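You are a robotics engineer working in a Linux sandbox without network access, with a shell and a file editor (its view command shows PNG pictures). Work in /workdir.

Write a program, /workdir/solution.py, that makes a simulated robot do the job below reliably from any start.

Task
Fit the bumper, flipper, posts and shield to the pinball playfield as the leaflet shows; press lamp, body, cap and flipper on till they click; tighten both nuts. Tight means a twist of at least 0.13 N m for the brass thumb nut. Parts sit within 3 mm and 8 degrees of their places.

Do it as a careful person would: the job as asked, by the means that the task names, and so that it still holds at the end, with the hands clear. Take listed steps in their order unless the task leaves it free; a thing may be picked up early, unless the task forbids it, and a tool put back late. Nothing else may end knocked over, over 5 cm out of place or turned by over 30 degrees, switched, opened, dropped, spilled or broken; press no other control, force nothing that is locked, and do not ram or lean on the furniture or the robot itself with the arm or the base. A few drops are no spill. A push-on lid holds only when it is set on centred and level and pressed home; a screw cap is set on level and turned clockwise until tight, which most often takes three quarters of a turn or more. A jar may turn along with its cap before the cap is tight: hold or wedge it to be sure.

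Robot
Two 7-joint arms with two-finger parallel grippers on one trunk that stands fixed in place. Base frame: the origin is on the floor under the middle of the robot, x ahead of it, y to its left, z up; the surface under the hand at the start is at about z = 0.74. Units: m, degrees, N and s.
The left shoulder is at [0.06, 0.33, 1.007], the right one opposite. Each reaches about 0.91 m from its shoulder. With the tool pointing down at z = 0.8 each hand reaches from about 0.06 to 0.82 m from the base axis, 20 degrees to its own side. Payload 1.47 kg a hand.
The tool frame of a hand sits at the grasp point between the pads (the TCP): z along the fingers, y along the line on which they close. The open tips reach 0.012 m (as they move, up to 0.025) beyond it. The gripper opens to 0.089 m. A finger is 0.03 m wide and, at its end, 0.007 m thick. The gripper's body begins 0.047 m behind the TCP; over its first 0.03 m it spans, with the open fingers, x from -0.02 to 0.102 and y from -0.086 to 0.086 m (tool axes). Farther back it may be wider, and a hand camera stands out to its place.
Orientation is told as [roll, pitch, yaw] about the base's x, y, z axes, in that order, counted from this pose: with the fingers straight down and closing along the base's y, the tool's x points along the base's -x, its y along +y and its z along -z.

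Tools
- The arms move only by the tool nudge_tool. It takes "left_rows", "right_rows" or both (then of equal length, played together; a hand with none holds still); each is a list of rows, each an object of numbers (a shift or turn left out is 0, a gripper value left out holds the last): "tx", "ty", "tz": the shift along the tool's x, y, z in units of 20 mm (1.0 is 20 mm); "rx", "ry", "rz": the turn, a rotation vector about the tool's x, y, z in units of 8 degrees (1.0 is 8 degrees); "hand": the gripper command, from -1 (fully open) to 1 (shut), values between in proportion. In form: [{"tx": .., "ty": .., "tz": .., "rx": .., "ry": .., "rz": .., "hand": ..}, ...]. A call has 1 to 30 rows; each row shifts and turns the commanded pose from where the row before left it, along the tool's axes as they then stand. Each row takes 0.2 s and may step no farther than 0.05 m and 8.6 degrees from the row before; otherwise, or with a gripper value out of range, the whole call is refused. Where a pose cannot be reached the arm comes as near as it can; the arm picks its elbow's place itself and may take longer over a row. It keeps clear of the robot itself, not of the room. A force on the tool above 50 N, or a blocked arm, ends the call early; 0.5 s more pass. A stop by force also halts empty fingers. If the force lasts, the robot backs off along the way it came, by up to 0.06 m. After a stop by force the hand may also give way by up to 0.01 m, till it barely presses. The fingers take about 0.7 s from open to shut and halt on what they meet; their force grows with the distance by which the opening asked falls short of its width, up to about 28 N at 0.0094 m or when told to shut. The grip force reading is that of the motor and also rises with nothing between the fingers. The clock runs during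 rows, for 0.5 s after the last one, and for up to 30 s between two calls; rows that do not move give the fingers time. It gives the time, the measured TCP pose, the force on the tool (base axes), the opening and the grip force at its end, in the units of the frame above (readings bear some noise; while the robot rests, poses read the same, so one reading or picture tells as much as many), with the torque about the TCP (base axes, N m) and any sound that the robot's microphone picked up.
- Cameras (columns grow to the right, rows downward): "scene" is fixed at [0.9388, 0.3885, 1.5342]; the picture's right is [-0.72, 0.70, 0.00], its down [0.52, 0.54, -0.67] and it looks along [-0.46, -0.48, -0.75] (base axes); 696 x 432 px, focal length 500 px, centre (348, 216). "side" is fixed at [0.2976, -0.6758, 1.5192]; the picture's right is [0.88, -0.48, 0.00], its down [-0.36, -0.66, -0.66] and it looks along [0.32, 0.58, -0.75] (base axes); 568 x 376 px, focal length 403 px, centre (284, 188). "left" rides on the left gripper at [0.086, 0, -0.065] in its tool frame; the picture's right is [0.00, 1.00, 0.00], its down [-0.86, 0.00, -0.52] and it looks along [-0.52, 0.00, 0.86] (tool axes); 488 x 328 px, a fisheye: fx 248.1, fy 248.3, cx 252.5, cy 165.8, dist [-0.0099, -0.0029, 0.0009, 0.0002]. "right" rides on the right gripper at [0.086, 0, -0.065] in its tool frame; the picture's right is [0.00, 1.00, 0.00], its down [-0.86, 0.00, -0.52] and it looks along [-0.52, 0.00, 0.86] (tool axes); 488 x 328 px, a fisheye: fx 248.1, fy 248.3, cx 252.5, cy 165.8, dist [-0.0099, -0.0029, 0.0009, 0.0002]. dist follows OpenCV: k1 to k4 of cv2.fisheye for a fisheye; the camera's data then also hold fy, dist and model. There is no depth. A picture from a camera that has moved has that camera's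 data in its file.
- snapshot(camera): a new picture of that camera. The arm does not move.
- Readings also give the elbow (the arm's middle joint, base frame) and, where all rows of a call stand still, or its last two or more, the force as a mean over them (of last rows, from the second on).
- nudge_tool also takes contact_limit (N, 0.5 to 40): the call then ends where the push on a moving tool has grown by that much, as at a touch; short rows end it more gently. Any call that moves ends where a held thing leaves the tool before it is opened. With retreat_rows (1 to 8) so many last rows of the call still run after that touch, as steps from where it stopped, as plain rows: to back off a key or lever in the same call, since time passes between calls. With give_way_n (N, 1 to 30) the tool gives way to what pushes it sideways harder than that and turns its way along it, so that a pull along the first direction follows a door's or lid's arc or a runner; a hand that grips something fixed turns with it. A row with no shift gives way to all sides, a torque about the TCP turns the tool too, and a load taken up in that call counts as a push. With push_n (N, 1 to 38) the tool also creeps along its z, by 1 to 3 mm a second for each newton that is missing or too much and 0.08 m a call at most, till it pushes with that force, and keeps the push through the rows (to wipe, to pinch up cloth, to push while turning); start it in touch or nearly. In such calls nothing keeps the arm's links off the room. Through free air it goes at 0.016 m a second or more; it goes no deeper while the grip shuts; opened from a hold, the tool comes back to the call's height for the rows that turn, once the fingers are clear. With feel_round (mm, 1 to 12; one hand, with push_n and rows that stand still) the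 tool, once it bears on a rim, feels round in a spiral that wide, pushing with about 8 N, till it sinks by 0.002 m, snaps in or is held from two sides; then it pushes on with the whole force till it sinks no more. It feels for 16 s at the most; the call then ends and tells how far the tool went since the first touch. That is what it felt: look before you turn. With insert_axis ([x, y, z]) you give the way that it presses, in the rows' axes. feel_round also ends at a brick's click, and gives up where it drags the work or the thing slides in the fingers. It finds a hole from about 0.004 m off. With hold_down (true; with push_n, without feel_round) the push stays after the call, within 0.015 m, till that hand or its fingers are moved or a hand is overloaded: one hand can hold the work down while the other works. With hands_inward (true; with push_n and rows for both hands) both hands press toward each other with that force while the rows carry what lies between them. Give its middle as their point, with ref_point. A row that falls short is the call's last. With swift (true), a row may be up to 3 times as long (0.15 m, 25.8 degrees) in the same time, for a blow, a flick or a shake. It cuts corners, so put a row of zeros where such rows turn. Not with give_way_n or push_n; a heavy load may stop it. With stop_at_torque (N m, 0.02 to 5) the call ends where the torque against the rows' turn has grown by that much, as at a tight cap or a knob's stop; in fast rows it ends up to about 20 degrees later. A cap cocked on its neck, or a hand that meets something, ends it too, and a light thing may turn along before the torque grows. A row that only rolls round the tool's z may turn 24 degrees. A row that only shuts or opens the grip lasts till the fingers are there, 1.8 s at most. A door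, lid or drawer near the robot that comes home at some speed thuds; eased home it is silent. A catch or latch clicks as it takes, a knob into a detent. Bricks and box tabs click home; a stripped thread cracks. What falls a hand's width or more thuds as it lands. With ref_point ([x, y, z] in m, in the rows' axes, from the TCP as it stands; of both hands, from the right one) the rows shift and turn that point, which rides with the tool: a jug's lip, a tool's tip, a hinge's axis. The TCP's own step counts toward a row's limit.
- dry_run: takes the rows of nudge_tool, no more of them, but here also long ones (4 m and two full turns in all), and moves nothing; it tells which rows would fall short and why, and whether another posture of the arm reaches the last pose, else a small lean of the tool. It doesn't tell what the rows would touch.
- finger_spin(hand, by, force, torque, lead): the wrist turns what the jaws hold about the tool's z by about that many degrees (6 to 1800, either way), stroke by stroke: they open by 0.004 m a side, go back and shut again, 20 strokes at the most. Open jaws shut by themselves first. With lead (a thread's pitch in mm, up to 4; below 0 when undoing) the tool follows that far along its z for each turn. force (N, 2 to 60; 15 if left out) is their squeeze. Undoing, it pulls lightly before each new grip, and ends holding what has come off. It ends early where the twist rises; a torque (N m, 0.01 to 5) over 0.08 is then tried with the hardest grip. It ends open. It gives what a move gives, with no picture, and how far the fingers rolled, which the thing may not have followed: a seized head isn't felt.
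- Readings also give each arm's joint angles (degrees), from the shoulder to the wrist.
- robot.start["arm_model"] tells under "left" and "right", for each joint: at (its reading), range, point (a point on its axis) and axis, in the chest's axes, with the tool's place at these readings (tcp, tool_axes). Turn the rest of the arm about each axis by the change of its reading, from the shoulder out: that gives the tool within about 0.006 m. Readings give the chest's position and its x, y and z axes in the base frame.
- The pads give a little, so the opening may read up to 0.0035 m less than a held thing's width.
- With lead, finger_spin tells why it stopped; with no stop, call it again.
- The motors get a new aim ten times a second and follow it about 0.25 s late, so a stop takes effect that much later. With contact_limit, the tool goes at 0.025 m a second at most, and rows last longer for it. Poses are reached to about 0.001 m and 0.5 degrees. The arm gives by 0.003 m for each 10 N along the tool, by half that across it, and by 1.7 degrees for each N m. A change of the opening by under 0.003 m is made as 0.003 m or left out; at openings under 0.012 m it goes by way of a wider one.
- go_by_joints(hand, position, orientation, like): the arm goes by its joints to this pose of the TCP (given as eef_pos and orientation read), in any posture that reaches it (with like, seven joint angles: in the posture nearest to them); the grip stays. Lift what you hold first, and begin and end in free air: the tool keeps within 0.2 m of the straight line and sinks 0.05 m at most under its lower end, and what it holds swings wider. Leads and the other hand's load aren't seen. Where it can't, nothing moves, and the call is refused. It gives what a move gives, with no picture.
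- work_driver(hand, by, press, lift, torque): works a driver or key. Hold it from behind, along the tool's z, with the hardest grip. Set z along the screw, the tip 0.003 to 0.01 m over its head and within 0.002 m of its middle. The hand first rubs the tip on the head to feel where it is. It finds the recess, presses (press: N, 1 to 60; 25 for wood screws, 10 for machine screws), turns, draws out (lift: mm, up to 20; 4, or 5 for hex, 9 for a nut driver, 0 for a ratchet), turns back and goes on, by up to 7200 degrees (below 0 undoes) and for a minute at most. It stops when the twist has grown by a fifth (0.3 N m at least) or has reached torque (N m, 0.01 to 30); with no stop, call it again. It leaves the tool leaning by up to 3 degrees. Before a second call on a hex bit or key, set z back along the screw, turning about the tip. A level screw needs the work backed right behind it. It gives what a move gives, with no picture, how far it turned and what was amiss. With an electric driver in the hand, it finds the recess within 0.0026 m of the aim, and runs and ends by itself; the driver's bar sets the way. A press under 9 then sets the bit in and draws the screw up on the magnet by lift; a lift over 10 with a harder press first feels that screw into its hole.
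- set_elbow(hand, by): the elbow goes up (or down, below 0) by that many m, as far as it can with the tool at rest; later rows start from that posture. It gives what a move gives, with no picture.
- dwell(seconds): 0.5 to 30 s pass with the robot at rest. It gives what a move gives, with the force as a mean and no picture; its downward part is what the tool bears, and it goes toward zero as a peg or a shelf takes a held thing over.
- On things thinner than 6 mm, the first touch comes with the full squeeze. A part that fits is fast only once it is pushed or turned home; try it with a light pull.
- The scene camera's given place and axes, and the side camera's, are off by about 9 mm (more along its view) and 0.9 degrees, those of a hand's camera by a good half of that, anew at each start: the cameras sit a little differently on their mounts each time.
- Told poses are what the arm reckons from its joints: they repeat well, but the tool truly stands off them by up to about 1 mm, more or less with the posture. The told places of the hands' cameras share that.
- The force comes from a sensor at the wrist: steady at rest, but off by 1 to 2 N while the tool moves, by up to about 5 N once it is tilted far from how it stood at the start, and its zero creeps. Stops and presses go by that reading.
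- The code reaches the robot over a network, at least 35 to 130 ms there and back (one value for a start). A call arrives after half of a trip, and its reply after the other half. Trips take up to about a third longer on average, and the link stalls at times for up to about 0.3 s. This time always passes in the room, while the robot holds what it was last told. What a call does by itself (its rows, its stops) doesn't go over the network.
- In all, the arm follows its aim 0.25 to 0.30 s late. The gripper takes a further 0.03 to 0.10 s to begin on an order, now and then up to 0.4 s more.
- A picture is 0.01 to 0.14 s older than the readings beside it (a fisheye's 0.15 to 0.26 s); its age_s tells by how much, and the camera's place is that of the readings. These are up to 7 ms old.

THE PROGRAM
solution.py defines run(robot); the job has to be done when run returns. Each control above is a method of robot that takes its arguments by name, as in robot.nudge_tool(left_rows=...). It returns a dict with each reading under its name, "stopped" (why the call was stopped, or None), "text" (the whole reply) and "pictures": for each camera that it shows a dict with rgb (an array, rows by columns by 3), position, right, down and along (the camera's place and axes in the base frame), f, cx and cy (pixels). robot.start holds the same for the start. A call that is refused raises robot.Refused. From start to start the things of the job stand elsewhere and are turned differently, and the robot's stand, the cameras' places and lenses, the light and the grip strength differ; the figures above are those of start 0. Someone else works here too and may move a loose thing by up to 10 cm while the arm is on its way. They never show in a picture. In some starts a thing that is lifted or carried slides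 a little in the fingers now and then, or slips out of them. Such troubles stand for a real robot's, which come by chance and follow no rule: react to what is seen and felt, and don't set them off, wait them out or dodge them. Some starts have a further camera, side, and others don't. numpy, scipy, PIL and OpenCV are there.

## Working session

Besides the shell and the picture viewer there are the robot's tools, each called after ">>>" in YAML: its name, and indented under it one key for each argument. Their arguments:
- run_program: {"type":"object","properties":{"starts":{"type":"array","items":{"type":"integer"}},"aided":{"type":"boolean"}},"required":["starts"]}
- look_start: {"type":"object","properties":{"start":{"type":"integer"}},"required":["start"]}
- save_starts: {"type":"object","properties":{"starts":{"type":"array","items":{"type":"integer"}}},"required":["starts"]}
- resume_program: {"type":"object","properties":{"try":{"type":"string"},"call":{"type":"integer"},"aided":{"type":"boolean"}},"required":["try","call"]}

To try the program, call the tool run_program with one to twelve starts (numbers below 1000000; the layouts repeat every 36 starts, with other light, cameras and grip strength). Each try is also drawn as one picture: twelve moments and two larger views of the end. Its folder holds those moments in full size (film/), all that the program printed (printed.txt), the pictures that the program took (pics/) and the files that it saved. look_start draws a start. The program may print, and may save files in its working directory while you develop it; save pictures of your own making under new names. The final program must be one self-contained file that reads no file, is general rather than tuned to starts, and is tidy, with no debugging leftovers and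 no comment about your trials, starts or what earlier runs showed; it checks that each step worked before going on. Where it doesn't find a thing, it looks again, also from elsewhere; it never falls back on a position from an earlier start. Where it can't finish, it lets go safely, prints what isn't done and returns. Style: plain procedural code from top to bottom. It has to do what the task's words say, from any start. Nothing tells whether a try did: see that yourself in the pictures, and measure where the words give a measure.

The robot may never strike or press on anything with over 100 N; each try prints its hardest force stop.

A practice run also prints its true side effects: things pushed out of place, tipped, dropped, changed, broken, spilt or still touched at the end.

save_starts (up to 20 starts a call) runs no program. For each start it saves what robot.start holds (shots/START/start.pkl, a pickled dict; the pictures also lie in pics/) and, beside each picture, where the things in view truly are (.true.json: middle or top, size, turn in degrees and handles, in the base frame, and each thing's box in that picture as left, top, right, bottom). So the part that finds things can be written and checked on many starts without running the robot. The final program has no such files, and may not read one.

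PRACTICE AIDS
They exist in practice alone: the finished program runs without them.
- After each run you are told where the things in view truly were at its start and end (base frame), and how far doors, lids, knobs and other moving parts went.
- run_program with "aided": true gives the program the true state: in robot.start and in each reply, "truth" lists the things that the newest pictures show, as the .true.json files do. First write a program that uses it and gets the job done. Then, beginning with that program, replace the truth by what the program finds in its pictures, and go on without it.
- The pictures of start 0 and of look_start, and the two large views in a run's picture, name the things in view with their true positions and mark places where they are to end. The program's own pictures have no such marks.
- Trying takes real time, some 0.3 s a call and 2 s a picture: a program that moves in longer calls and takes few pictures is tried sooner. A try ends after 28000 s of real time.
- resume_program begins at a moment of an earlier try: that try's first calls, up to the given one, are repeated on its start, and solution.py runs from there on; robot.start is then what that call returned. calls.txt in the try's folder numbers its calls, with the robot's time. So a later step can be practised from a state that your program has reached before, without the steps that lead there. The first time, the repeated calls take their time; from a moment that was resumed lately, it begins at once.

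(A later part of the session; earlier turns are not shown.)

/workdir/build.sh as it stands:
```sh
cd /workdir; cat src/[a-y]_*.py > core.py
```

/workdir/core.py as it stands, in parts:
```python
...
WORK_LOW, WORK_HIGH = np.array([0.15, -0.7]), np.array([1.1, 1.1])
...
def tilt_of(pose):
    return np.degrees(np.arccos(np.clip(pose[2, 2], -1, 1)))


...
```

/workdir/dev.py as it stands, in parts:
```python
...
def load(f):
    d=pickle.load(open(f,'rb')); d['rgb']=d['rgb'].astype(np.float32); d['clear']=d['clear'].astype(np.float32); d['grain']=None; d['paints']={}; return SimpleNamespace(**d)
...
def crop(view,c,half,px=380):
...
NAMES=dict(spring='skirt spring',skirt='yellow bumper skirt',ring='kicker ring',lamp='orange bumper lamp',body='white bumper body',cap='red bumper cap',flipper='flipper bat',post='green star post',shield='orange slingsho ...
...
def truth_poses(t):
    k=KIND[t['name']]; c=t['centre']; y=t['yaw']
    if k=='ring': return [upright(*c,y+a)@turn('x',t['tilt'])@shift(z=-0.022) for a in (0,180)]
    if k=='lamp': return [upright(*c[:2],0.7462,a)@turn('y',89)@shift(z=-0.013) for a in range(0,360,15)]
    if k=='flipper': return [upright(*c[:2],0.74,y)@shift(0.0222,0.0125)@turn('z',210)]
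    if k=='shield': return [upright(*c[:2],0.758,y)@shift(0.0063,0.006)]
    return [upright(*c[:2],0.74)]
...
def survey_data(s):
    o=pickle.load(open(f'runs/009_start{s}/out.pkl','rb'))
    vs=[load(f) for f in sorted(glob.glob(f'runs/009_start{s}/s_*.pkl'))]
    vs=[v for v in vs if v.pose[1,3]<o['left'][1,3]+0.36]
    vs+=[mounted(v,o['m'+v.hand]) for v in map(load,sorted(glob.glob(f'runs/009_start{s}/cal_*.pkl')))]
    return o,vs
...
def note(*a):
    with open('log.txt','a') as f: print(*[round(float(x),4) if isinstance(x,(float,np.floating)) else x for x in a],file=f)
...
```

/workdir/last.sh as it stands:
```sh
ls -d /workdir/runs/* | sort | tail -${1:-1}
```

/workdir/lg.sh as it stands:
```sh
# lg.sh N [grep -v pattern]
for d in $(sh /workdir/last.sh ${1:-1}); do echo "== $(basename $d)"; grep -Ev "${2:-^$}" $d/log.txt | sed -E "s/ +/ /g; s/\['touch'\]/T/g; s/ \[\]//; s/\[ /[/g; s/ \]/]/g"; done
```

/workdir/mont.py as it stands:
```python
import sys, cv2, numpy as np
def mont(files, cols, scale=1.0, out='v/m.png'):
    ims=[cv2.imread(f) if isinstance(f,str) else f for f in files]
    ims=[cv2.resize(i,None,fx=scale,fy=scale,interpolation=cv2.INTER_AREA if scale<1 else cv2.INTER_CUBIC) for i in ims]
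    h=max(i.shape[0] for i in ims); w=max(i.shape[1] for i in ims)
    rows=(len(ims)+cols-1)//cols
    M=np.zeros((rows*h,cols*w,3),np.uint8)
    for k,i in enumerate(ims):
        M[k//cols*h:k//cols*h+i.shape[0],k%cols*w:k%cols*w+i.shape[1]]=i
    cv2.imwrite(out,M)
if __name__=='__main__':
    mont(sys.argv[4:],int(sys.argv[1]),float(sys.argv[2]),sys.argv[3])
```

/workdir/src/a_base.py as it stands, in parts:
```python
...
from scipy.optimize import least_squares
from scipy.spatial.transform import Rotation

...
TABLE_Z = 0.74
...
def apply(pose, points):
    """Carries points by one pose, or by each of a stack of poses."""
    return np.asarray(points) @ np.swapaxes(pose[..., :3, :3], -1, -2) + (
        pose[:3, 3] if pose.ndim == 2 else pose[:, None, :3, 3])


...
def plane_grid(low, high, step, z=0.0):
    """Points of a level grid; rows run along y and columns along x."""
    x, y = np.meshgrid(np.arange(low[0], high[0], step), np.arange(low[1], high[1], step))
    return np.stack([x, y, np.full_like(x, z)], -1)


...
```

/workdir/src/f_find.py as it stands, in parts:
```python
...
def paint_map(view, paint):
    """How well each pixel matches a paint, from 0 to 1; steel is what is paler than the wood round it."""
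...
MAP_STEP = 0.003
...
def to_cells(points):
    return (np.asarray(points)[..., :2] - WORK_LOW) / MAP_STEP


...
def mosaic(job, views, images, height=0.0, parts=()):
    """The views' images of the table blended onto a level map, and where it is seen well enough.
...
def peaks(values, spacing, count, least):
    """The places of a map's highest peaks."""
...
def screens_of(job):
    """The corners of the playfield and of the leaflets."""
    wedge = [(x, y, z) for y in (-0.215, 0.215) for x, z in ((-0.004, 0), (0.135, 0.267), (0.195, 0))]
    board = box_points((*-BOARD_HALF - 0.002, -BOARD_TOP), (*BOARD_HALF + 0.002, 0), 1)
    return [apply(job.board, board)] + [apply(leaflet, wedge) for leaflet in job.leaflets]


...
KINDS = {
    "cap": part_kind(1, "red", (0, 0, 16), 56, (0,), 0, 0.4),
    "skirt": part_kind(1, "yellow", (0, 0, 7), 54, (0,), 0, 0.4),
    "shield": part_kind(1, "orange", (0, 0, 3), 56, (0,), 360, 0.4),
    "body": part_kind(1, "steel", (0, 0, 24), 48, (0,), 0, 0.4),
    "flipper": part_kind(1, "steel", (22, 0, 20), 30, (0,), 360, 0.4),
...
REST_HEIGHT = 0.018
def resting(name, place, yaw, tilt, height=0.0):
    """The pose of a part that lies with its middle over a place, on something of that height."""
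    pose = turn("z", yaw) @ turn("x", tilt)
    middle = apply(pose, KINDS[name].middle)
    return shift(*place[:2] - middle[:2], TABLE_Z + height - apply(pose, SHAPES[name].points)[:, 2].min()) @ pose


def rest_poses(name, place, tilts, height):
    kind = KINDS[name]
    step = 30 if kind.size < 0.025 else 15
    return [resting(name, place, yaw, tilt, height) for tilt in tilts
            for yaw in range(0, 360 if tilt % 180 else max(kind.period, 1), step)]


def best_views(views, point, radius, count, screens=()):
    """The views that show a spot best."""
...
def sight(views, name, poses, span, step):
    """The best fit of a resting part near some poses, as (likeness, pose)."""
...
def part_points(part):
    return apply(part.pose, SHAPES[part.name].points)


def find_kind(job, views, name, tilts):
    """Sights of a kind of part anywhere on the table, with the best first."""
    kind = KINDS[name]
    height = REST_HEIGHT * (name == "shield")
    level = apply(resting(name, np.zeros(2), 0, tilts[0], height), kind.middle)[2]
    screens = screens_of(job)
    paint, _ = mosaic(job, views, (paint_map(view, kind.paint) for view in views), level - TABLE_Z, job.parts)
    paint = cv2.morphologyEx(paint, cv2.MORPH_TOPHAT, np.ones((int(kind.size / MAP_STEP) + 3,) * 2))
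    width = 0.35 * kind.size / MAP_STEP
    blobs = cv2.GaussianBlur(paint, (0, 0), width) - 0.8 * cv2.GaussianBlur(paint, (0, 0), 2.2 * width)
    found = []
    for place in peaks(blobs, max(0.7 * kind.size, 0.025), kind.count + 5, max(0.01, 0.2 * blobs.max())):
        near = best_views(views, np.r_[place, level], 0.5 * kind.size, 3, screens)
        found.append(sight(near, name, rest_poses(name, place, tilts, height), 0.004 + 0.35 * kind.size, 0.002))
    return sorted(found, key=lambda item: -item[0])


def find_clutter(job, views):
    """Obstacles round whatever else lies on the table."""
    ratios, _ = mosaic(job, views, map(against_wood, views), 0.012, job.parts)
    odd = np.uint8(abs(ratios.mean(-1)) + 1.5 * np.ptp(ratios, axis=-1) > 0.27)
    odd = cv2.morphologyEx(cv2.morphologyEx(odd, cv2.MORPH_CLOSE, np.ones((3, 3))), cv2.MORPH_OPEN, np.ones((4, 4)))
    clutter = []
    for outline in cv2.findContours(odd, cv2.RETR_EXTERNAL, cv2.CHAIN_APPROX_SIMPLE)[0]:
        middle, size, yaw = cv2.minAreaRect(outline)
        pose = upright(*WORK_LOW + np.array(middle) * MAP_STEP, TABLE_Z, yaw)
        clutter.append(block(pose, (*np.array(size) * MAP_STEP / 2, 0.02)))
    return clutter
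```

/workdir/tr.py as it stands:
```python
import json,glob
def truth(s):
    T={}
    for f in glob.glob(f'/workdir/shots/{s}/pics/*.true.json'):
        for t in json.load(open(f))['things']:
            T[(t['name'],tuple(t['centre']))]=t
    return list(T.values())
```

```bash
cd /workdir; sh lg.sh 3 "down|grip|truth skirt spring|board"
```

```text
== 014_start0
spring right 3.4358 0.0 0.0
 resight 0.7251 [-0.1 0.1 0. -0. 0. 0.]
 inhand 0.5216 [-0.5 -0.1 -0.2 0. -0.4 -0.]
 probe [0.5 -1.1] [-71.9 18.9 -0.8] F [0.1 0. 0.5] op 0.0216 T
 touch [0. 0.] [-72.1 19.2 -0.8] F [0. -0.1 0.5] op 0.0216 T
skirt left 2.1434 0.0 0.0
 resight 0.8422 [0.4 -0.3 -0. 0. 0.1 -0.]
 inhand 0.5521 [0.4 0.2 -0.3 0. 0.3 -0.]
 probe [1.1 0.6] [-71.6 20.8 12.9] F [0. 0.4 -0.3] op 0.0252 T
 feel 18s [-71.8 20.4 2.1] F [5.4 2.4 5.9] op 0.0248 ['the left tool went since the first touch: [-0.0011, 0.0006, -0.0007]']
 ease [-72.1 20. 2.1] F [0.7 0.5 2.7] op 0.0248
 on [-72. 20. 2.1] F [1.1 0. 0.9] op 0.0248 T
 touch [0. 0.] [-71.9 20.1 2.1] F [0.5 0.1 0.8] op 0.0248 T
 truth yellow bumper skirt [-71.6 18.5 10.9] 137.0 0 [3. 20.]
ring right 4.5261 36.0 21.0
 resight 0.7216 [1.6 -0. 0.1 0.6 -0.8 -0.5]
 inhand 0.6856 [0.2 -0. 0. 0.6 -1. -1.2]
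 probe [0.3 1.2] [-71.7 20.8 -14.8] F [0.1 0. 0.2] op 0.0742 T
 feel 17s [-70.8 23.2 -19.] F [-0.8 0.7 6.9] op 0.0734 ['the right tool went since the first touch: [0.0014, -0.0015, -0.0042]']
 ease [-71. 21.9 -19.] F [-0.4 0.8 2.5] op 0.0734
 on [-71. 21.9 -19.1] F [1.4 1.4 0.2] op 0.0734 T
 touch [0. 0.] [-71. 21.7 -19.1] F [0. 0.4 1.] op 0.0734 T
 truth yellow bumper skirt [-71.2 19.7 10.8] 138.0 0 [3. 20.]
 truth kicker ring [-71.5 21.7 7.8] 83.0 7 [-17. 33.]
lamp no plan
== 014_start2
spring left 3.4646 0.0 0.0
 resight 0.6626 [-0.2 -1.1 -0. 0. -0. -0.]
 inhand 0.4972 [0.3 0.1 0.1 -0.2 0.6 0.]
 probe [-1.2 -0.2] [-72.9 19.8 -0.5] F [-0.4 0.1 0.8] op 0.0211 T
 touch [0. 0.] [-72.5 20.2 -0.6] F [-0.2 -0.2 0.6] op 0.0211 T
skirt left 2.1453 0.0 0.0
 resight 0.8285 [-0.1 -0.3 -0. 0. 0.1 -0.]
 inhand 0.6116 [0.3 0.1 -0.4 0.1 0.7 -0.]
 probe [-0.6 -1.1] [-72.2 19.8 2.8] F [-0.3 -0.2 0.6] op 0.0255 T
 touch [0. 0.] [-72.2 19.9 2.8] F [-0.4 0.2 0.5] op 0.0255 T
 truth yellow bumper skirt [-71.6 18.9 12.4] 144.0 0 [3. 20.]
ring left 2.6341 36.0 21.0
 resight 0.6613 [2.4 -0.5 0.8 0.9 -1.9 -1.3]
 inhand 0.6658 [-0.4 -0.2 -0.6 -1.2 -1.1 0.3]
 probe [-0.7 -1.] [-72.2 18.9 -14.7] F [-0.2 -0.6 0.1] op 0.0739 T
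 feel 17s [-73. 20.3 -19.1] F [-2.4 6. 9.] op 0.0737 ['the left tool went since the first touch: [0.0002, 0.0003, -0.0042]']
 ease [-73.1 18.4 -18.5] F [0.2 -0.4 1.1] op 0.0737
 on [-73.1 18.4 -18.5] F [0.1 0. 0.6] op 0.0737 T
 feel 17s [-75.9 23.1 -23.2] F [-4.6 6.8 9.] op 0.0737 ['the left tool went since the first touch: [0.0034, 0.0026, -0.0049]']
 ease [-74.7 20.3 -23.4] F [0.5 0.5 0.7] op 0.0737
 on [-74.6 20.7 -23.5] F [-0.3 0.1 0.4] op 0.0737 T
 touch [0. 0.] [-74.5 20.7 -23.5] F [-0.5 0.2 0.3] op 0.0737 T
 truth yellow bumper skirt [-70.9 19.6 10.9] 145.0 0 [3. 20.]
 truth kicker ring [-70.9 20.6 7.9] 91.0 4 [-16. 32.]
lamp left 5.9507 64.0 26.0
 resight 0.6881 [0.1 -0. -0.1 0. -0.3 0.]
 inhand 0.5639 [-0.3 0.3 0.1 -0.1 0.2 -0.]
 probe [-0.7 -1.] [-72.2 20. 30.5] F [1.1 -0.7 -0.6] op 0.0128 T
 feel 17s [-71.4 19.8 27.8] F [-4.1 -1.4 7.9] op 0.0128 ['the left tool went since the first touch: [-0.0003, -0.0006, -0.0014]']
 ease [-71.5 19.6 27.9] F [0.2 -2.3 0.5] op 0.0128
 on [-71.6 19.7 27.9] F [-0.5 -1.1 0.4] op 0.0128 T
 feel 17s [-72.5 18.8 27.8] F [3.7 1.5 6.1] op 0.0128 ['the left tool went since the first touch: [-0.0018, 0.001, -0.0003]']
 ease [-72.5 18.7 27.9] F [1.8 1.4 2.3] op 0.0128
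 on [-72.4 18.7 27.9] F [0.3 0.4 1.] op 0.0128 T
 feel 17s [-70.4 17. 27.8] F [-3.8 -3.6 8.8] op 0.0128 ['the left tool went since the first touch: [-0.0022, -0.0016, -0.0001]']
 ease [-71.3 16.3 28.] F [-1.7 -1.9 0.8] op 0.0128
 on [-71.3 16.3 28.] F [-0.9 -0.9 0.9] op 0.0128 T
 touch [0. 0.] [-71.2 16.3 27.8] F [-0.7 -2.4 0.] op 0.0128 T
 truth yellow bumper skirt [-71.5 20.6 11.3] 147.0 0 [3. 20.]
 truth kicker ring [-70.6 19.5 8.3] 94.0 2 [-15. 31.]
 truth orange bumper lamp [-71.6 19.6 39.3] -109.0 0 [26. 52.]
 top [-71.7 20. 51.7] F [-0.2 0.1 0.5] op 0.0 T
 push 14 [-71.1 21.5 51.2] F [-1.3 0.3 13.2] op 0.0
 push 22 [-70.7 21.6 49.9] F [-1.2 0.6 21.6] op 0.0 ['heard: snap']
 push 1 [-73. 18.1 50.3] F [-0.1 -0.2 0.4] op 0.0
 click True
 truth yellow bumper skirt [-71.4 20.4 11.6] 147.0 0 [3. 20.]
 truth kicker ring [-70.5 19.4 8.6] 94.0 2 [-15. 31.]
 truth orange bumper lamp [-71.5 19.4 38.6] -109.0 0 [25. 51.]
body left 1.3086 0.0 0.0
 resight 0.855 [-0.6 0.5 -0.1 0. -0. -0.]
 inhand 0.6971 [-0.2 0.1 -0.5 0.1 0.4 0.]
 probe [-0.8 -0.9] [-72.5 19.5 22.2] F [-0.2 -0.5 1.] op 0.048 T
 feel 17s [-72.4 20.2 21.9] F [-2.7 -4. 9.3] op 0.048 ['the left tool went since the first touch: [-0.0001, 0.0007, -0.0001]']
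 ease [-72.8 19.9 22.1] F [0.4 -2.5 1.1] op 0.048
 on [-72.8 20. 22.2] F [-0.1 -0.8 1.3] op 0.048 T
 feel 17s [-71.6 18.3 21.6] F [-7.6 -0.3 10.4] op 0.048 ['the left tool went since the first touch: [-0.0016, -0.0012, -0.0002]']
 ease [-72.2 17.8 22.2] F [-0.3 -0.7 1.3] op 0.048
 on [-72.1 17.8 22.2] F [-0.6 -0.2 1.] op 0.048 T
 feel 17s [-70.8 16.6 21.9] F [-4.7 1.4 9.9] op 0.048 ['the left tool went since the first touch: [-0.0016, -0.001, -0.0001]']
 ease [-71.4 16. 22.] F [0.1 -0.4 0.8] op 0.048
 on [-71.3 16.4 22.] F [-0.4 -0.3 0.5] op 0.048 T
 touch [0. 0.] [-71. 16.3 22.] F [-0.2 0.1 0.5] op 0.048 T
 truth yellow bumper skirt [-71.4 20.2 11.4] 146.0 0 [3. 20.]
 truth kicker ring [-70.5 18.1 8.4] 94.0 7 [-17. 33.]
 truth orange bumper lamp [-71.4 19.2 38.4] -109.0 0 [25. 51.]
 truth white bumper body [-71.4 19.2 38.4] 15.0 0 [22. 53.]
 top [-72.1 20.1 53.5] F [-0.5 0.2 0.5] op 0.04 T
 push 14 [-71.8 21.1 51.8] F [-0.9 0.7 12.2] op 0.0328 ['heard: snap']
 push 1 [-73. 19.1 52.2] F [-0.1 0.2 0.6] op 0.0396
 click True
 truth yellow bumper skirt [-71.4 20.3 11.4] 146.0 0 [3. 20.]
 truth kicker ring [-70.5 18.3 8.4] 94.0 7 [-17. 33.]
 truth orange bumper lamp [-71.4 19.4 38.4] -109.0 0 [25. 51.]
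 truth white bumper body [-71.4 19.4 37.4] 15.0 0 [21. 52.]
cap left 1.3844 0.0 0.0
 resight 0.8553 [0.3 -0.5 0.1 0. 0.1 0.]
 inhand 0.8099 [-0.1 0.2 0. 0.2 0.6 0.]
 probe [1. 0.6] [-70.8 20.6 51.] F [-0.8 0.6 0.1] op 0.0557 T
 feel 17s [-72.6 20.3 47.5] F [-0.3 4.4 7.9] op 0.0557 ['the left tool went since the first touch: [-0.0004, 0.0016, -0.0034]']
 ease [-72.9 19.8 47.7] F [0.5 0.8 0.8] op 0.0557
 on [-72.8 20. 47.7] F [0.1 0.4 0.6] op 0.0557 T
 touch [0. 0.] [-72.8 20.1 47.7] F [-0.3 0.4 0.5] op 0.0557 T
 truth yellow bumper skirt [-71.3 19.9 11.2] 146.0 0 [3. 20.]
 truth kicker ring [-70.4 17.9 8.2] 93.0 7 [-17. 33.]
 truth orange bumper lamp [-71.3 19.9 38.2] -109.0 0 [25. 51.]
 truth white bumper body [-71.3 19.9 37.2] 14.0 0 [21. 52.]
 truth red bumper cap [-71.3 19.9 57.2] -110.0 0 [47. 67.]
 top [-72. 20.6 67.] F [-0.2 0.2 0.4] op 0.0 T
 push 14 [-72.1 20.8 66.7] F [0. 0.2 13.1] op 0.0
 push 22 [-72.2 20.7 65.8] F [0. 0.4 21.4] op 0.0 ['heard: snap']
 push 1 [-73.1 18.5 65.9] F [-0.5 -0.1 0.3] op 0.0
 click True
 truth yellow bumper skirt [-71.3 19.9 11.7] 146.0 0 [3. 20.]
 truth kicker ring [-70.4 17.9 8.7] 93.0 7 [-17. 33.]
 truth orange bumper lamp [-71.3 19.9 38.7] -109.0 0 [25. 51.]
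 truth white bumper body [-71.3 19.9 37.7] 14.0 0 [21. 52.]
 truth red bumper cap [-71.3 19.9 56.7] -110.0 0 [46. 66.]
flipper right 1.7378 0.0 0.0
 resight 0.8512 [-1.1 -0.7 0.1 0. 0. 0.1]
 inhand 0.837 [0.4 -0. 0.5 3.1 -1.1 0.2]
 probe [1.2 0.2] [88.9 -33.6 16.3] F [0. 0.7 0.4] op 0.024 T
 feel 3s [88.8 -34.7 3.3] F [0.2 1.4 1.7] op 0.024 ['the right tool went since the first touch: [-0.0012, 0.0003, -0.013]', 'stopped in row 3 (right hand): it sank and bears again, or is held from two sides; the commanded pose is now the measured one']
 ease [88.8 -34.7 3.4] F [0. 0.7 0.3] op 0.024
 on [88.8 -34.7 3.4] F [-0.1 0.4 0.8] op 0.024 T
 touch [0. 0.] [88.7 -34.7 3.4] F [-0.3 0.5 0.8] op 0.024 T
 truth yellow bumper skirt [-73.2 19. 10.6] 146.0 0 [3. 20.]
 truth kicker ring [-72.3 17. 7.6] 93.0 7 [-17. 33.]
 truth orange bumper lamp [-73.2 19. 37.6] -109.0 0 [25. 51.]
 truth white bumper body [-73.2 19. 36.6] 14.0 0 [21. 52.]
 truth red bumper cap [-73.2 19. 55.6] -110.0 0 [46. 66.]
 truth flipper bat [65.4 -46.7 12.6] -87.0 3 [0. 26.]
 top [87.9 -33.4 24.1] F [0.2 0.2 1.1] op 0.0 T
 push 14 [88. -32.8 23.9] F [0.7 0.2 13.] op 0.0
 push 22 [88. -32.8 23.8] F [0. 0.5 21.7] op 0.0
 push 30 [88.4 -33.1 22.8] F [2.1 0.8 29.4] op 0.0 ['heard: snap']
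 push 1 [90. -38.6 23.2] F [0. 0.3 0.6] op 0.0
 click True
 truth yellow bumper skirt [-72.9 19.5 10.6] 146.0 0 [3. 20.]
 truth kicker ring [-72. 17.5 7.6] 93.0 7 [-17. 33.]
 truth orange bumper lamp [-72.9 18.6 37.6] -109.0 0 [25. 51.]
 truth white bumper body [-72.9 18.6 36.6] 14.0 0 [21. 52.]
 truth red bumper cap [-72.9 18.6 55.6] -110.0 0 [46. 66.]
 truth flipper bat [64.8 -46.9 12.6] -87.0 0 [2. 24.]
== 014_start4
spring right 3.5841 0.0 0.0
 resight 0.7334 [-0.7 1.2 0. 0. 0. -0.]
 inhand 0.5049 [-0.2 -0.2 0. 0. 0.4 -0.]
 probe [-0.2 -1.2] [-72. 19.5 19.5] F [-0.3 0.1 0.3] op 0.0216 T
 feel 4s [-73. 21.9 -1.7] F [-0.1 0.3 1.5] op 0.0216 ['the right tool went since the first touch: [-0.0025, -0.0015, -0.0204]', 'stopped in row 3 (right hand): it sank and bears again, or is held from two sides; the commanded pose is now the measured one']
 ease [-72.6 21.5 -1.7] F [0. 0.2 2.4] op 0.0216
 on [-72.8 21.8 -1.7] F [-0.1 0.2 1.2] op 0.0216 T
 touch [0. 0.] [-72.7 21.6 -1.6] F [-0.2 0. 1.] op 0.0216 T
skirt left 2.2082 0.0 0.0
 resight 0.8784 [0. -0.7 0. 0. 0.1 -0.]
 inhand 0.5799 [0.3 -0.2 -0.1 -0.1 0.6 0.]
 probe [0.6 1.] [-71.7 20.2 3.] F [0.1 0.1 0.3] op 0.026 T
 touch [0. 0.] [-71.7 20.2 3.] F [0.1 0. 0.3] op 0.026 T
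 truth yellow bumper skirt [-70.2 20.4 11.9] 159.0 0 [3. 20.]
ring left 5.7416 0.0 57.0
 resight 0.6224 [0.2 0.2 -0.4 0.3 -1.9 -1.2]
 inhand 0.6715 [0. -0.2 0.8 0.4 -2.7 0.3]
 probe [0.9 -0.8] [-71.7 19.2 -13.9] F [0. 0.2 -0.2] op 0.074 T
 feel 17s [-72.9 18.4 -18.3] F [-1.1 4.1 6.1] op 0.074 ['the left tool went since the first touch: [-0.0003, -0.0005, -0.0045]']
 ease [-72.7 19.4 -18.] F [0.3 0.8 1.1] op 0.074
 on [-72.7 19.6 -18.] F [0.6 0.3 -0.2] op 0.074 T
 feel 17s [-72.6 19.6 -22.7] F [2.4 -1.8 5.5] op 0.074 ['the left tool went since the first touch: [-0.0006, 0.0, -0.0042]']
 ease [-72.5 19.8 -22.8] F [1.2 -1.8 2.7] op 0.074
 on [-72.6 19.8 -22.8] F [1.7 -1.3 0.4] op 0.074 T
 touch [0. 0.] [-72.6 19.2 -22.8] F [0.7 -1. 0.4] op 0.074 T
 truth yellow bumper skirt [-70.7 18.4 11.2] 159.0 0 [3. 20.]
 truth kicker ring [-70.5 19.4 8.2] 100.0 0 [-14. 30.]
lamp left 5.9195 64.0 26.0
 resight 0.6346 [0.1 -0. -0. 0. -0.5 0.]
 inhand 0.4606 [-0.8 -0.3 -0. 0. 0.1 -0.]
 probe [0.9 -0.8] [-70.9 19.3 33.] F [-0.7 -0.1 1.3] op 0.0128 T
 feel 18s [-73.5 19.5 25.3] F [4.4 4.8 5.6] op 0.0128 ['the left tool went since the first touch: [0.001, -0.0011, -0.003]']
 ease [-73.4 19.9 25.4] F [2.4 1.7 0.5] op 0.0128
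 on [-73.3 19.8 25.4] F [1.3 1.1 0.6] op 0.0128 T
 touch [0. 0.] [-72.9 19.7 25.6] F [0.8 0.4 1.1] op 0.0128 T
 truth yellow bumper skirt [-70.9 19.9 11.] 157.0 0 [3. 20.]
 truth kicker ring [-71.2 18. 8.] 99.0 7 [-17. 33.]
 truth orange bumper lamp [-70.9 19.9 39.] -34.0 0 [26. 52.]
 top [-71.9 19.7 51.8] F [0.4 -0.3 0.7] op 0.0 T
 push 14 [-73.8 17.6 50.6] F [0.3 0.3 12.6] op 0.0
 push 22 [-73.1 18. 50.3] F [-0.8 0. 21.] op 0.0 ['heard: snap']
 push 1 [-70.6 22.3 50.8] F [-0.1 -0.1 0.2] op 0.0
 click True
 truth yellow bumper skirt [-71. 20. 11.] 157.0 0 [3. 20.]
 truth kicker ring [-71.3 18.1 8.] 99.0 7 [-17. 33.]
 truth orange bumper lamp [-71. 20. 38.] -34.0 0 [25. 51.]
body left 1.2979 0.0 0.0
 resight 0.832 [-0.5 -0.4 -0. 0. -0. 0.]
 inhand 0.7171 [-0.5 -0.3 0.1 -0.1 0.3 0.]
 probe [0.9 -0.8] [-71.3 19.5 45.6] F [-1.2 -1.2 0.] op 0.0476 T
 feel 4s [-71.2 19.3 22.4] F [-0.1 0.3 1.3] op 0.0476 ['the left tool went since the first touch: [-0.0009, 0.0003, -0.0099]', 'stopped in row 3 (left hand): it sank and bears again, or is held from two sides; the commanded pose is now the measured one']
 ease [-71.7 19.1 22.4] F [0.1 0.2 0.5] op 0.0476
 on [-71.7 19.1 22.4] F [-0.1 0.1 0.5] op 0.0476 T
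 feel 17s [-71.8 19.3 22.2] F [0.8 -5. 7.4] op 0.0476 ['the left tool went since the first touch: [-0.0004, 0.0003, 0.0]']
 ease [-71.7 19.4 22.3] F [0.9 -0.8 3.1] op 0.0476
 on [-71.6 19.5 22.4] F [0.9 -0.9 1.1] op 0.0476 T
 feel 17s [-71.4 19. 22.2] F [-2. -3.2 9.] op 0.0476 ['the left tool went since the first touch: [-0.0001, 0.0007, 0.0]']
 ease [-71.3 19.2 22.3] F [0.8 -0.7 0.5] op 0.0476
 on [-71.3 19.2 22.3] F [0.2 -0.2 0.5] op 0.0476 T
 touch [0. 0.] [-71.4 19.2 22.4] F [0.4 0. -0.1] op 0.0476 T
 truth yellow bumper skirt [-71.5 19.2 10.9] 156.0 0 [3. 20.]
 truth kicker ring [-71.6 18.2 7.9] 98.0 7 [-17. 33.]
 truth orange bumper lamp [-70.3 20.1 37.9] -35.0 0 [25. 51.]
 truth white bumper body [-70.3 20.1 37.9] 146.0 0 [22. 53.]
 top [-71.9 19.6 53.7] F [0.2 0. 0.6] op 0.0396 T
 push 14 [-72.5 19. 51.8] F [-1.1 0.6 13.1] op 0.0405 ['heard: snap']
 push 1 [-70.9 20.9 52.3] F [-0.2 0.1 1.7] op 0.0393
 click True
 truth yellow bumper skirt [-71.3 19.3 10.9] 156.0 0 [3. 20.]
 truth kicker ring [-71.4 18.3 7.9] 98.0 7 [-17. 33.]
 truth orange bumper lamp [-71.2 20.3 37.9] -35.0 0 [25. 51.]
 truth white bumper body [-71.2 20.3 36.9] 145.0 0 [21. 52.]
cap left 1.2817 0.0 0.0
 resight 0.8602 [0.7 -0.7 0.1 0. 0.1 0.]
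 inhand 0.808 [0.5 -0.1 0.4 -0.4 0.9 0.]
 probe [-0.8 -0.9] [-72.4 19.2 50.8] F [0. 0.2 0.] op 0.0556 T
 feel 17s [-72.9 19.7 47.2] F [-0.8 -0.5 8.6] op 0.0556 ['the left tool went since the first touch: [-0.0007, -0.0008, -0.0032]']
 ease [-72.3 20.4 47.5] F [0.9 -0.9 0.1] op 0.0556
 on [-72.3 20.3 47.5] F [0.5 -0.4 0.5] op 0.0556 T
 touch [0. 0.] [-72.4 20.1 47.5] F [0.5 -0.2 0.5] op 0.0556 T
 truth yellow bumper skirt [-71.5 19.6 10.9] 156.0 0 [3. 20.]
 truth kicker ring [-71.7 18.6 7.9] 97.0 7 [-17. 33.]
 truth orange bumper lamp [-70.4 20.5 37.9] -35.0 0 [25. 51.]
 truth white bumper body [-70.4 20.5 36.9] 144.0 0 [21. 52.]
 truth red bumper cap [-70.4 20.5 56.9] 28.0 0 [47. 67.]
 top [-72.5 19.4 67.5] F [0.1 -0.4 0.7] op 0.0 T
 push 14 [-73. 18.8 67.1] F [1. -0.1 13.4] op 0.0
 push 22 [-72.6 19.3 66.1] F [1. 0.3 21.8] op 0.0 ['heard: snap']
 push 1 [-70.6 22.2 66.5] F [0.4 0. 0.3] op 0.0
 click True
 truth yellow bumper skirt [-71.7 19.4 10.9] 156.0 0 [3. 20.]
 truth kicker ring [-71.8 18.4 7.9] 97.0 7 [-17. 33.]
 truth orange bumper lamp [-70.6 20.3 37.9] -35.0 0 [25. 51.]
 truth white bumper body [-70.6 20.3 36.9] 144.0 0 [21. 52.]
 truth red bumper cap [-70.6 20.3 55.9] 28.0 0 [46. 66.]
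flipper left 3.5336 28.5 28.5
 resight 0.7853 [-1.3 0.6 0.1 0. 0.1 0.]
 inhand 0.7148 [-0.2 0. 0.4 0. 0.1 -0.2]
 probe [1.1 0.5] [89.3 -33.3 3.1] F [0.5 0.4 0.3] op 0.024 T
 feel 17s [88.7 -33.5 2.9] F [4.3 -4.2 6.4] op 0.024 ['the left tool went since the first touch: [-0.0005, -0.0003, 0.0]']
 ease [88.6 -33.3 3.1] F [1.1 -2.1 0.5] op 0.024
 on [88.7 -33.4 3.1] F [1.3 -0.6 0.9] op 0.024 T
 touch [0. 0.] [88.7 -33.3 3.1] F [2.6 -1.6 0.] op 0.024 T
 truth yellow bumper skirt [-71. 19.1 11.1] 156.0 0 [3. 20.]
 truth kicker ring [-71.1 18.1 8.1] 97.0 7 [-17. 33.]
 truth orange bumper lamp [-70.9 20.1 38.1] -35.0 0 [25. 51.]
 truth white bumper body [-70.9 20.1 37.1] 144.0 0 [21. 52.]
 truth red bumper cap [-70.9 20.1 56.1] 28.0 0 [46. 66.]
 truth flipper bat [66.9 -45.9 13.1] 98.0 3 [0. 26.]
 top [87.7 -34.9 25.] F [0.2 0.1 0.] op 0.0 T
 push 14 [87.8 -34.8 24.8] F [0.6 0.2 13.1] op 0.0
 push 22 [87.8 -34.9 24.7] F [-0.2 0. 21.8] op 0.0
 push 30 [88. -34.5 23.8] F [-0.6 0.1 30.4] op 0.0 ['heard: snap']
 push 1 [89.1 -29.1 24.] F [0.1 0.1 2.4] op 0.0
 click True
 truth yellow bumper skirt [-70.8 20. 10.7] 156.0 0 [3. 20.]
 truth kicker ring [-71. 19. 7.7] 97.0 7 [-17. 33.]
 truth orange bumper lamp [-70.7 21. 37.7] -35.0 0 [25. 51.]
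 truth white bumper body [-70.7 21. 36.7] 144.0 0 [21. 52.]
 truth red bumper cap [-70.7 21. 55.7] 28.0 0 [46. 66.]
 truth flipper bat [66.7 -45.7 12.7] 98.0 0 [2. 24.]
```

```bash
cd /workdir && python3 - <<'E'
s=open('src/f_find.py').read()
a=s.index('def find_clutter')
s=s[:a]+'''def middle_of(part):
    return apply(part.pose, KINDS[part.name].middle)


def overlapping(part, others):
    """Whether a part would share its place with one of the others."""
    points = part_points(part)[::5]
    return any((KDTree(part_points(other)).query(points)[0] < 0.004).mean() > 0.25 for other in others)


def find_parts(job, views, names):
    """Adds what the views show of the missing parts of these kinds to the known ones."""
    for name in names:
        kind = KINDS[name]
        for score, pose in find_kind(job, views, name, kind.tilts) if missing(job, name) else ():
            part = SimpleNamespace(name=name, pose=pose)
            if score > kind.least and missing(job, name) and not overlapping(part, job.parts):
                job.parts.append(part)
                note("   found", name, round(score, 2), middle_of(part), round(tilt_of(pose))) #dev


def missing(job, name):
    return KINDS[name].count - sum(part.name == name for part in job.parts)


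def find_clutter(job, views):
    """Points over whatever else lies on the table."""
    ratios, _ = mosaic(job, views, map(against_wood, views), 0.015, job.parts)
    odd = np.uint8(abs(ratios.mean(-1)) + 1.5 * np.ptp(ratios, axis=-1) > 0.27)
    odd = cv2.morphologyEx(cv2.morphologyEx(odd, cv2.MORPH_CLOSE, np.ones((3, 3))), cv2.MORPH_OPEN, np.ones((4, 4)))
    return plane_grid(WORK_LOW, WORK_HIGH, MAP_STEP, TABLE_Z + 0.02)[odd > 0]
'''
open('src/f_find.py','w').write(s)
s=open('src/a_base.py').read()
s=s.replace("from scipy.spatial.transform","from scipy.spatial import KDTree\nfrom scipy.spatial.transform")
open('src/a_base.py','w').write(s)
E
./build.sh
cat > t28.py <<'E'
from dev import *
from tr import truth
ims=[]
for s,name in ((5,'ring'),(10,'spring')):
    o,vs=survey_data(s); job=pickle.load(open(f'v/job{s}.pkl','rb'))
    job.parts=[p for p in job.parts if p.name!=name and p.name!='spring']
    t=[t for t in o['truth']+truth(s) if t['name']==NAMES[name]][0]; print(t)
    for sc,p in find_kind(job,vs,name,KINDS[name].tilts): print(round(sc,2),apply(p,KINDS[name].middle),round(tilt_of(p)))
    c=np.array(t['centre'])
    for v in best_views(vs,c,0.02,3): ims.append(crop(v,c,0.06,300)[0])
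    m,_=mosaic(job,vs,(paint_map(v,'steel') for v in vs),0.02 if name=='ring' else 0.005,job.parts); u=np.int32(to_cells(c)); ims.append(cv2.cvtColor(cv2.resize(np.uint8(255*m[u[1]-20:u[1]+20,u[0]-20:u[0]+20]),(300,300)),8))
mont(ims,4)
E
python3 t28.py
```

```text
{'name': 'kicker ring', 'centre': [0.672, 0.15, 0.753], 'size': [0.074, 0.056, 0.044], 'yaw': -158.0, 'tilt': 57, 'foot_top_z': [0.717, 0.788]}
0.14 [0.666 0.378 0.762] 60
0.13 [0.718 0.161 0.763] 58
0.12 [0.759 0.431 0.763] 58
0.1 [0.723 0.178 0.765] 56
0.09 [0.731 0.105 0.764] 56
0.05 [0.48  0.009 0.764] 56
{'name': 'skirt spring', 'centre': [0.677, 0.372, 0.744], 'size': [0.021, 0.022, 0.009], 'yaw': 91.0, 'tilt': 0, 'foot_top_z': [0.74, 0.749]}
0.2 [0.675 0.365 0.744] 0
0.11 [0.62  0.557 0.745] 0
0.1 [0.626 0.576 0.744] 0
0.08 [0.712 0.623 0.744] 0
0.05 [0.713 0.66  0.744] 0
0.03 [0.709 0.324 0.745] 0
```

View /workdir/v/m.png

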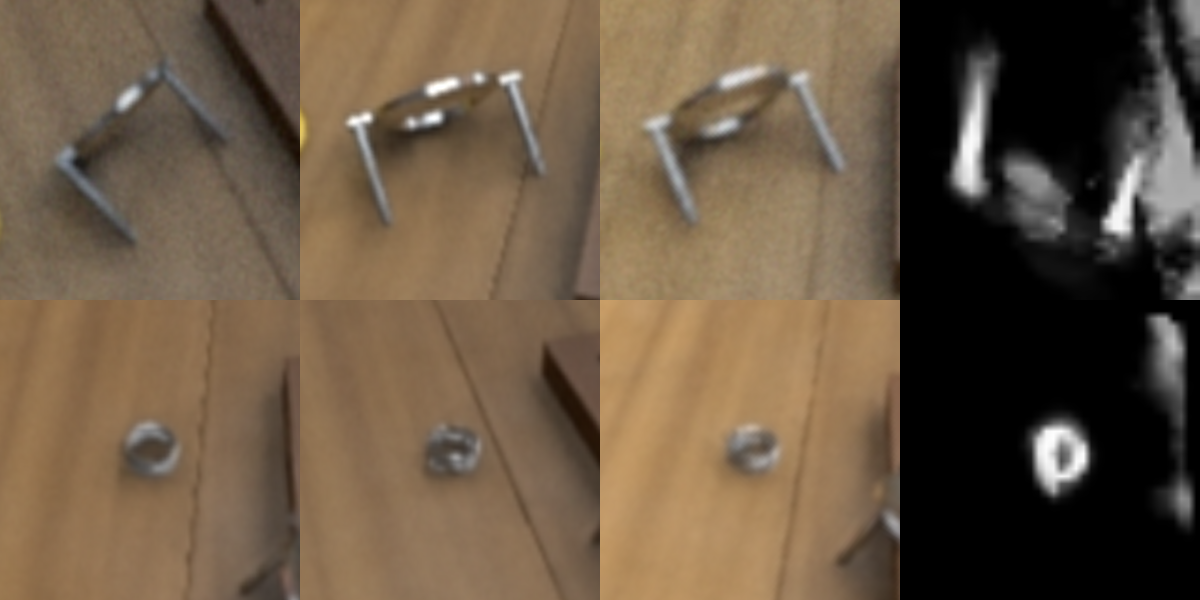

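```bash
cd /workdir && python3 - <<'E'
s=open('src/f_find.py').read()
a=s.index('def find_kind'); b=s.index('def middle_of')
s=s[:a]+'''def find_kind(job, views, name, tilts, height):
    """Sights of a kind of part anywhere on the table, with the best first."""
    kind = KINDS[name]
    thin = name == "ring"
    level = apply(resting(name, np.zeros(2), 0, tilts[0], height), kind.middle)[2]
    screens = screens_of(job)
    paint, _ = mosaic(job, views, (paint_map(view, kind.paint) for view in views), level - TABLE_Z, job.parts)
    paint = cv2.morphologyEx(paint, cv2.MORPH_TOPHAT, np.ones((7 if thin else int(kind.size / MAP_STEP) + 3,) * 2))
    width = 0.35 * kind.size / MAP_STEP
    blobs = cv2.GaussianBlur(paint, (0, 0), width) - 0.8 * cv2.GaussianBlur(paint, (0, 0), 2.2 * width)
    found = []
    for place in peaks(blobs, max(0.6 * kind.size, 0.025), kind.count + 7, max(0.005, 0.15 * blobs.max())):
        near = best_views(views, np.r_[place, level], 0.5 * kind.size, 3, screens)
        span = 0.036 if thin else 0.002 + 0.35 * kind.size
        found.append(sight(near, name, rest_poses(name, place, tilts, height), span, min(0.002, span / 9)))
        if sum(score > 0.5 for score, _ in found) >= kind.count + 2 * (kind.count > 1):
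            break
    return sorted(found, key=lambda item: -item[0])


'''+s[b:]
s=s.replace("for score, pose in find_kind(job, views, name, kind.tilts) if missing(job, name) else ():","""height = REST_HEIGHT * (name == "shield")
        for score, pose in find_kind(job, views, name, kind.tilts, height) if missing(job, name) else ():""")
open('src/f_find.py','w').write(s)
E
./build.sh
cat > t29.py <<'E'
from dev import *
from tr import truth
builtins.note=lambda *a:None
for s in map(int,sys.argv[1:]):
    o,vs=survey_data(s); job=pickle.load(open(f'v/job{s}.pkl','rb')); job.parts=[]; t0=time.time()
    find_parts(job,vs,KINDS); T=o['truth']+truth(s); out=[]
    for p in job.parts:
        e=min(np.linalg.norm(apply(q,KINDS[p.name].middle)-middle_of(p)) for t in T if t['name']==NAMES[p.name] for q in truth_poses(t))
        if e>0.003: out.append((p.name,round(e*1e3)))
    print(s,len(job.parts),out,round(time.time()-t0),flush=True)
    job.clutter=find_clutter(job,vs)
    pickle.dump(job,open(f'v/job{s}.pkl','wb'))
    im=mosaic(job,vs,(v.rgb for v in vs),0.015)[0].clip(0,255).astype(np.uint8)[...,::-1].copy()
    m=np.zeros(im.shape[:2],np.uint8); c=np.int32(to_cells(job.clutter).round()); m[c[:,1],c[:,0]]=1
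    cv2.drawContours(im,cv2.findContours(m,cv2.RETR_LIST,cv2.CHAIN_APPROX_NONE)[0],-1,(255,0,255),1)
    y=int(to_cells(job.board[:3,3])[1]); cv2.imwrite(f'v/cl{s}.png',np.rot90(im[max(y-160,0):y+170,35:275])[:,::-1])
E
python3 t29.py 0 1 2 3 4 5 & python3 t29.py 6 7 8 9 10 11; wait; python3 mont.py 4 1.0 v/m.png v/cl{0,1,2,3,4,5,6,7,8,9,10,11}.png
```

```text
6 13 [('nut', 3), ('nut', 3)] 40
0 13 [] 41
7 13 [] 35
1 13 [] 40
8 13 [('body', 3), ('post', 3)] 31
2 12 [('ring', 12)] 32
9 13 [] 22
3 13 [] 23
10 12 [] 31
4 13 [] 30
11 13 [] 16
5 13 [('ring', 4)] 27
```

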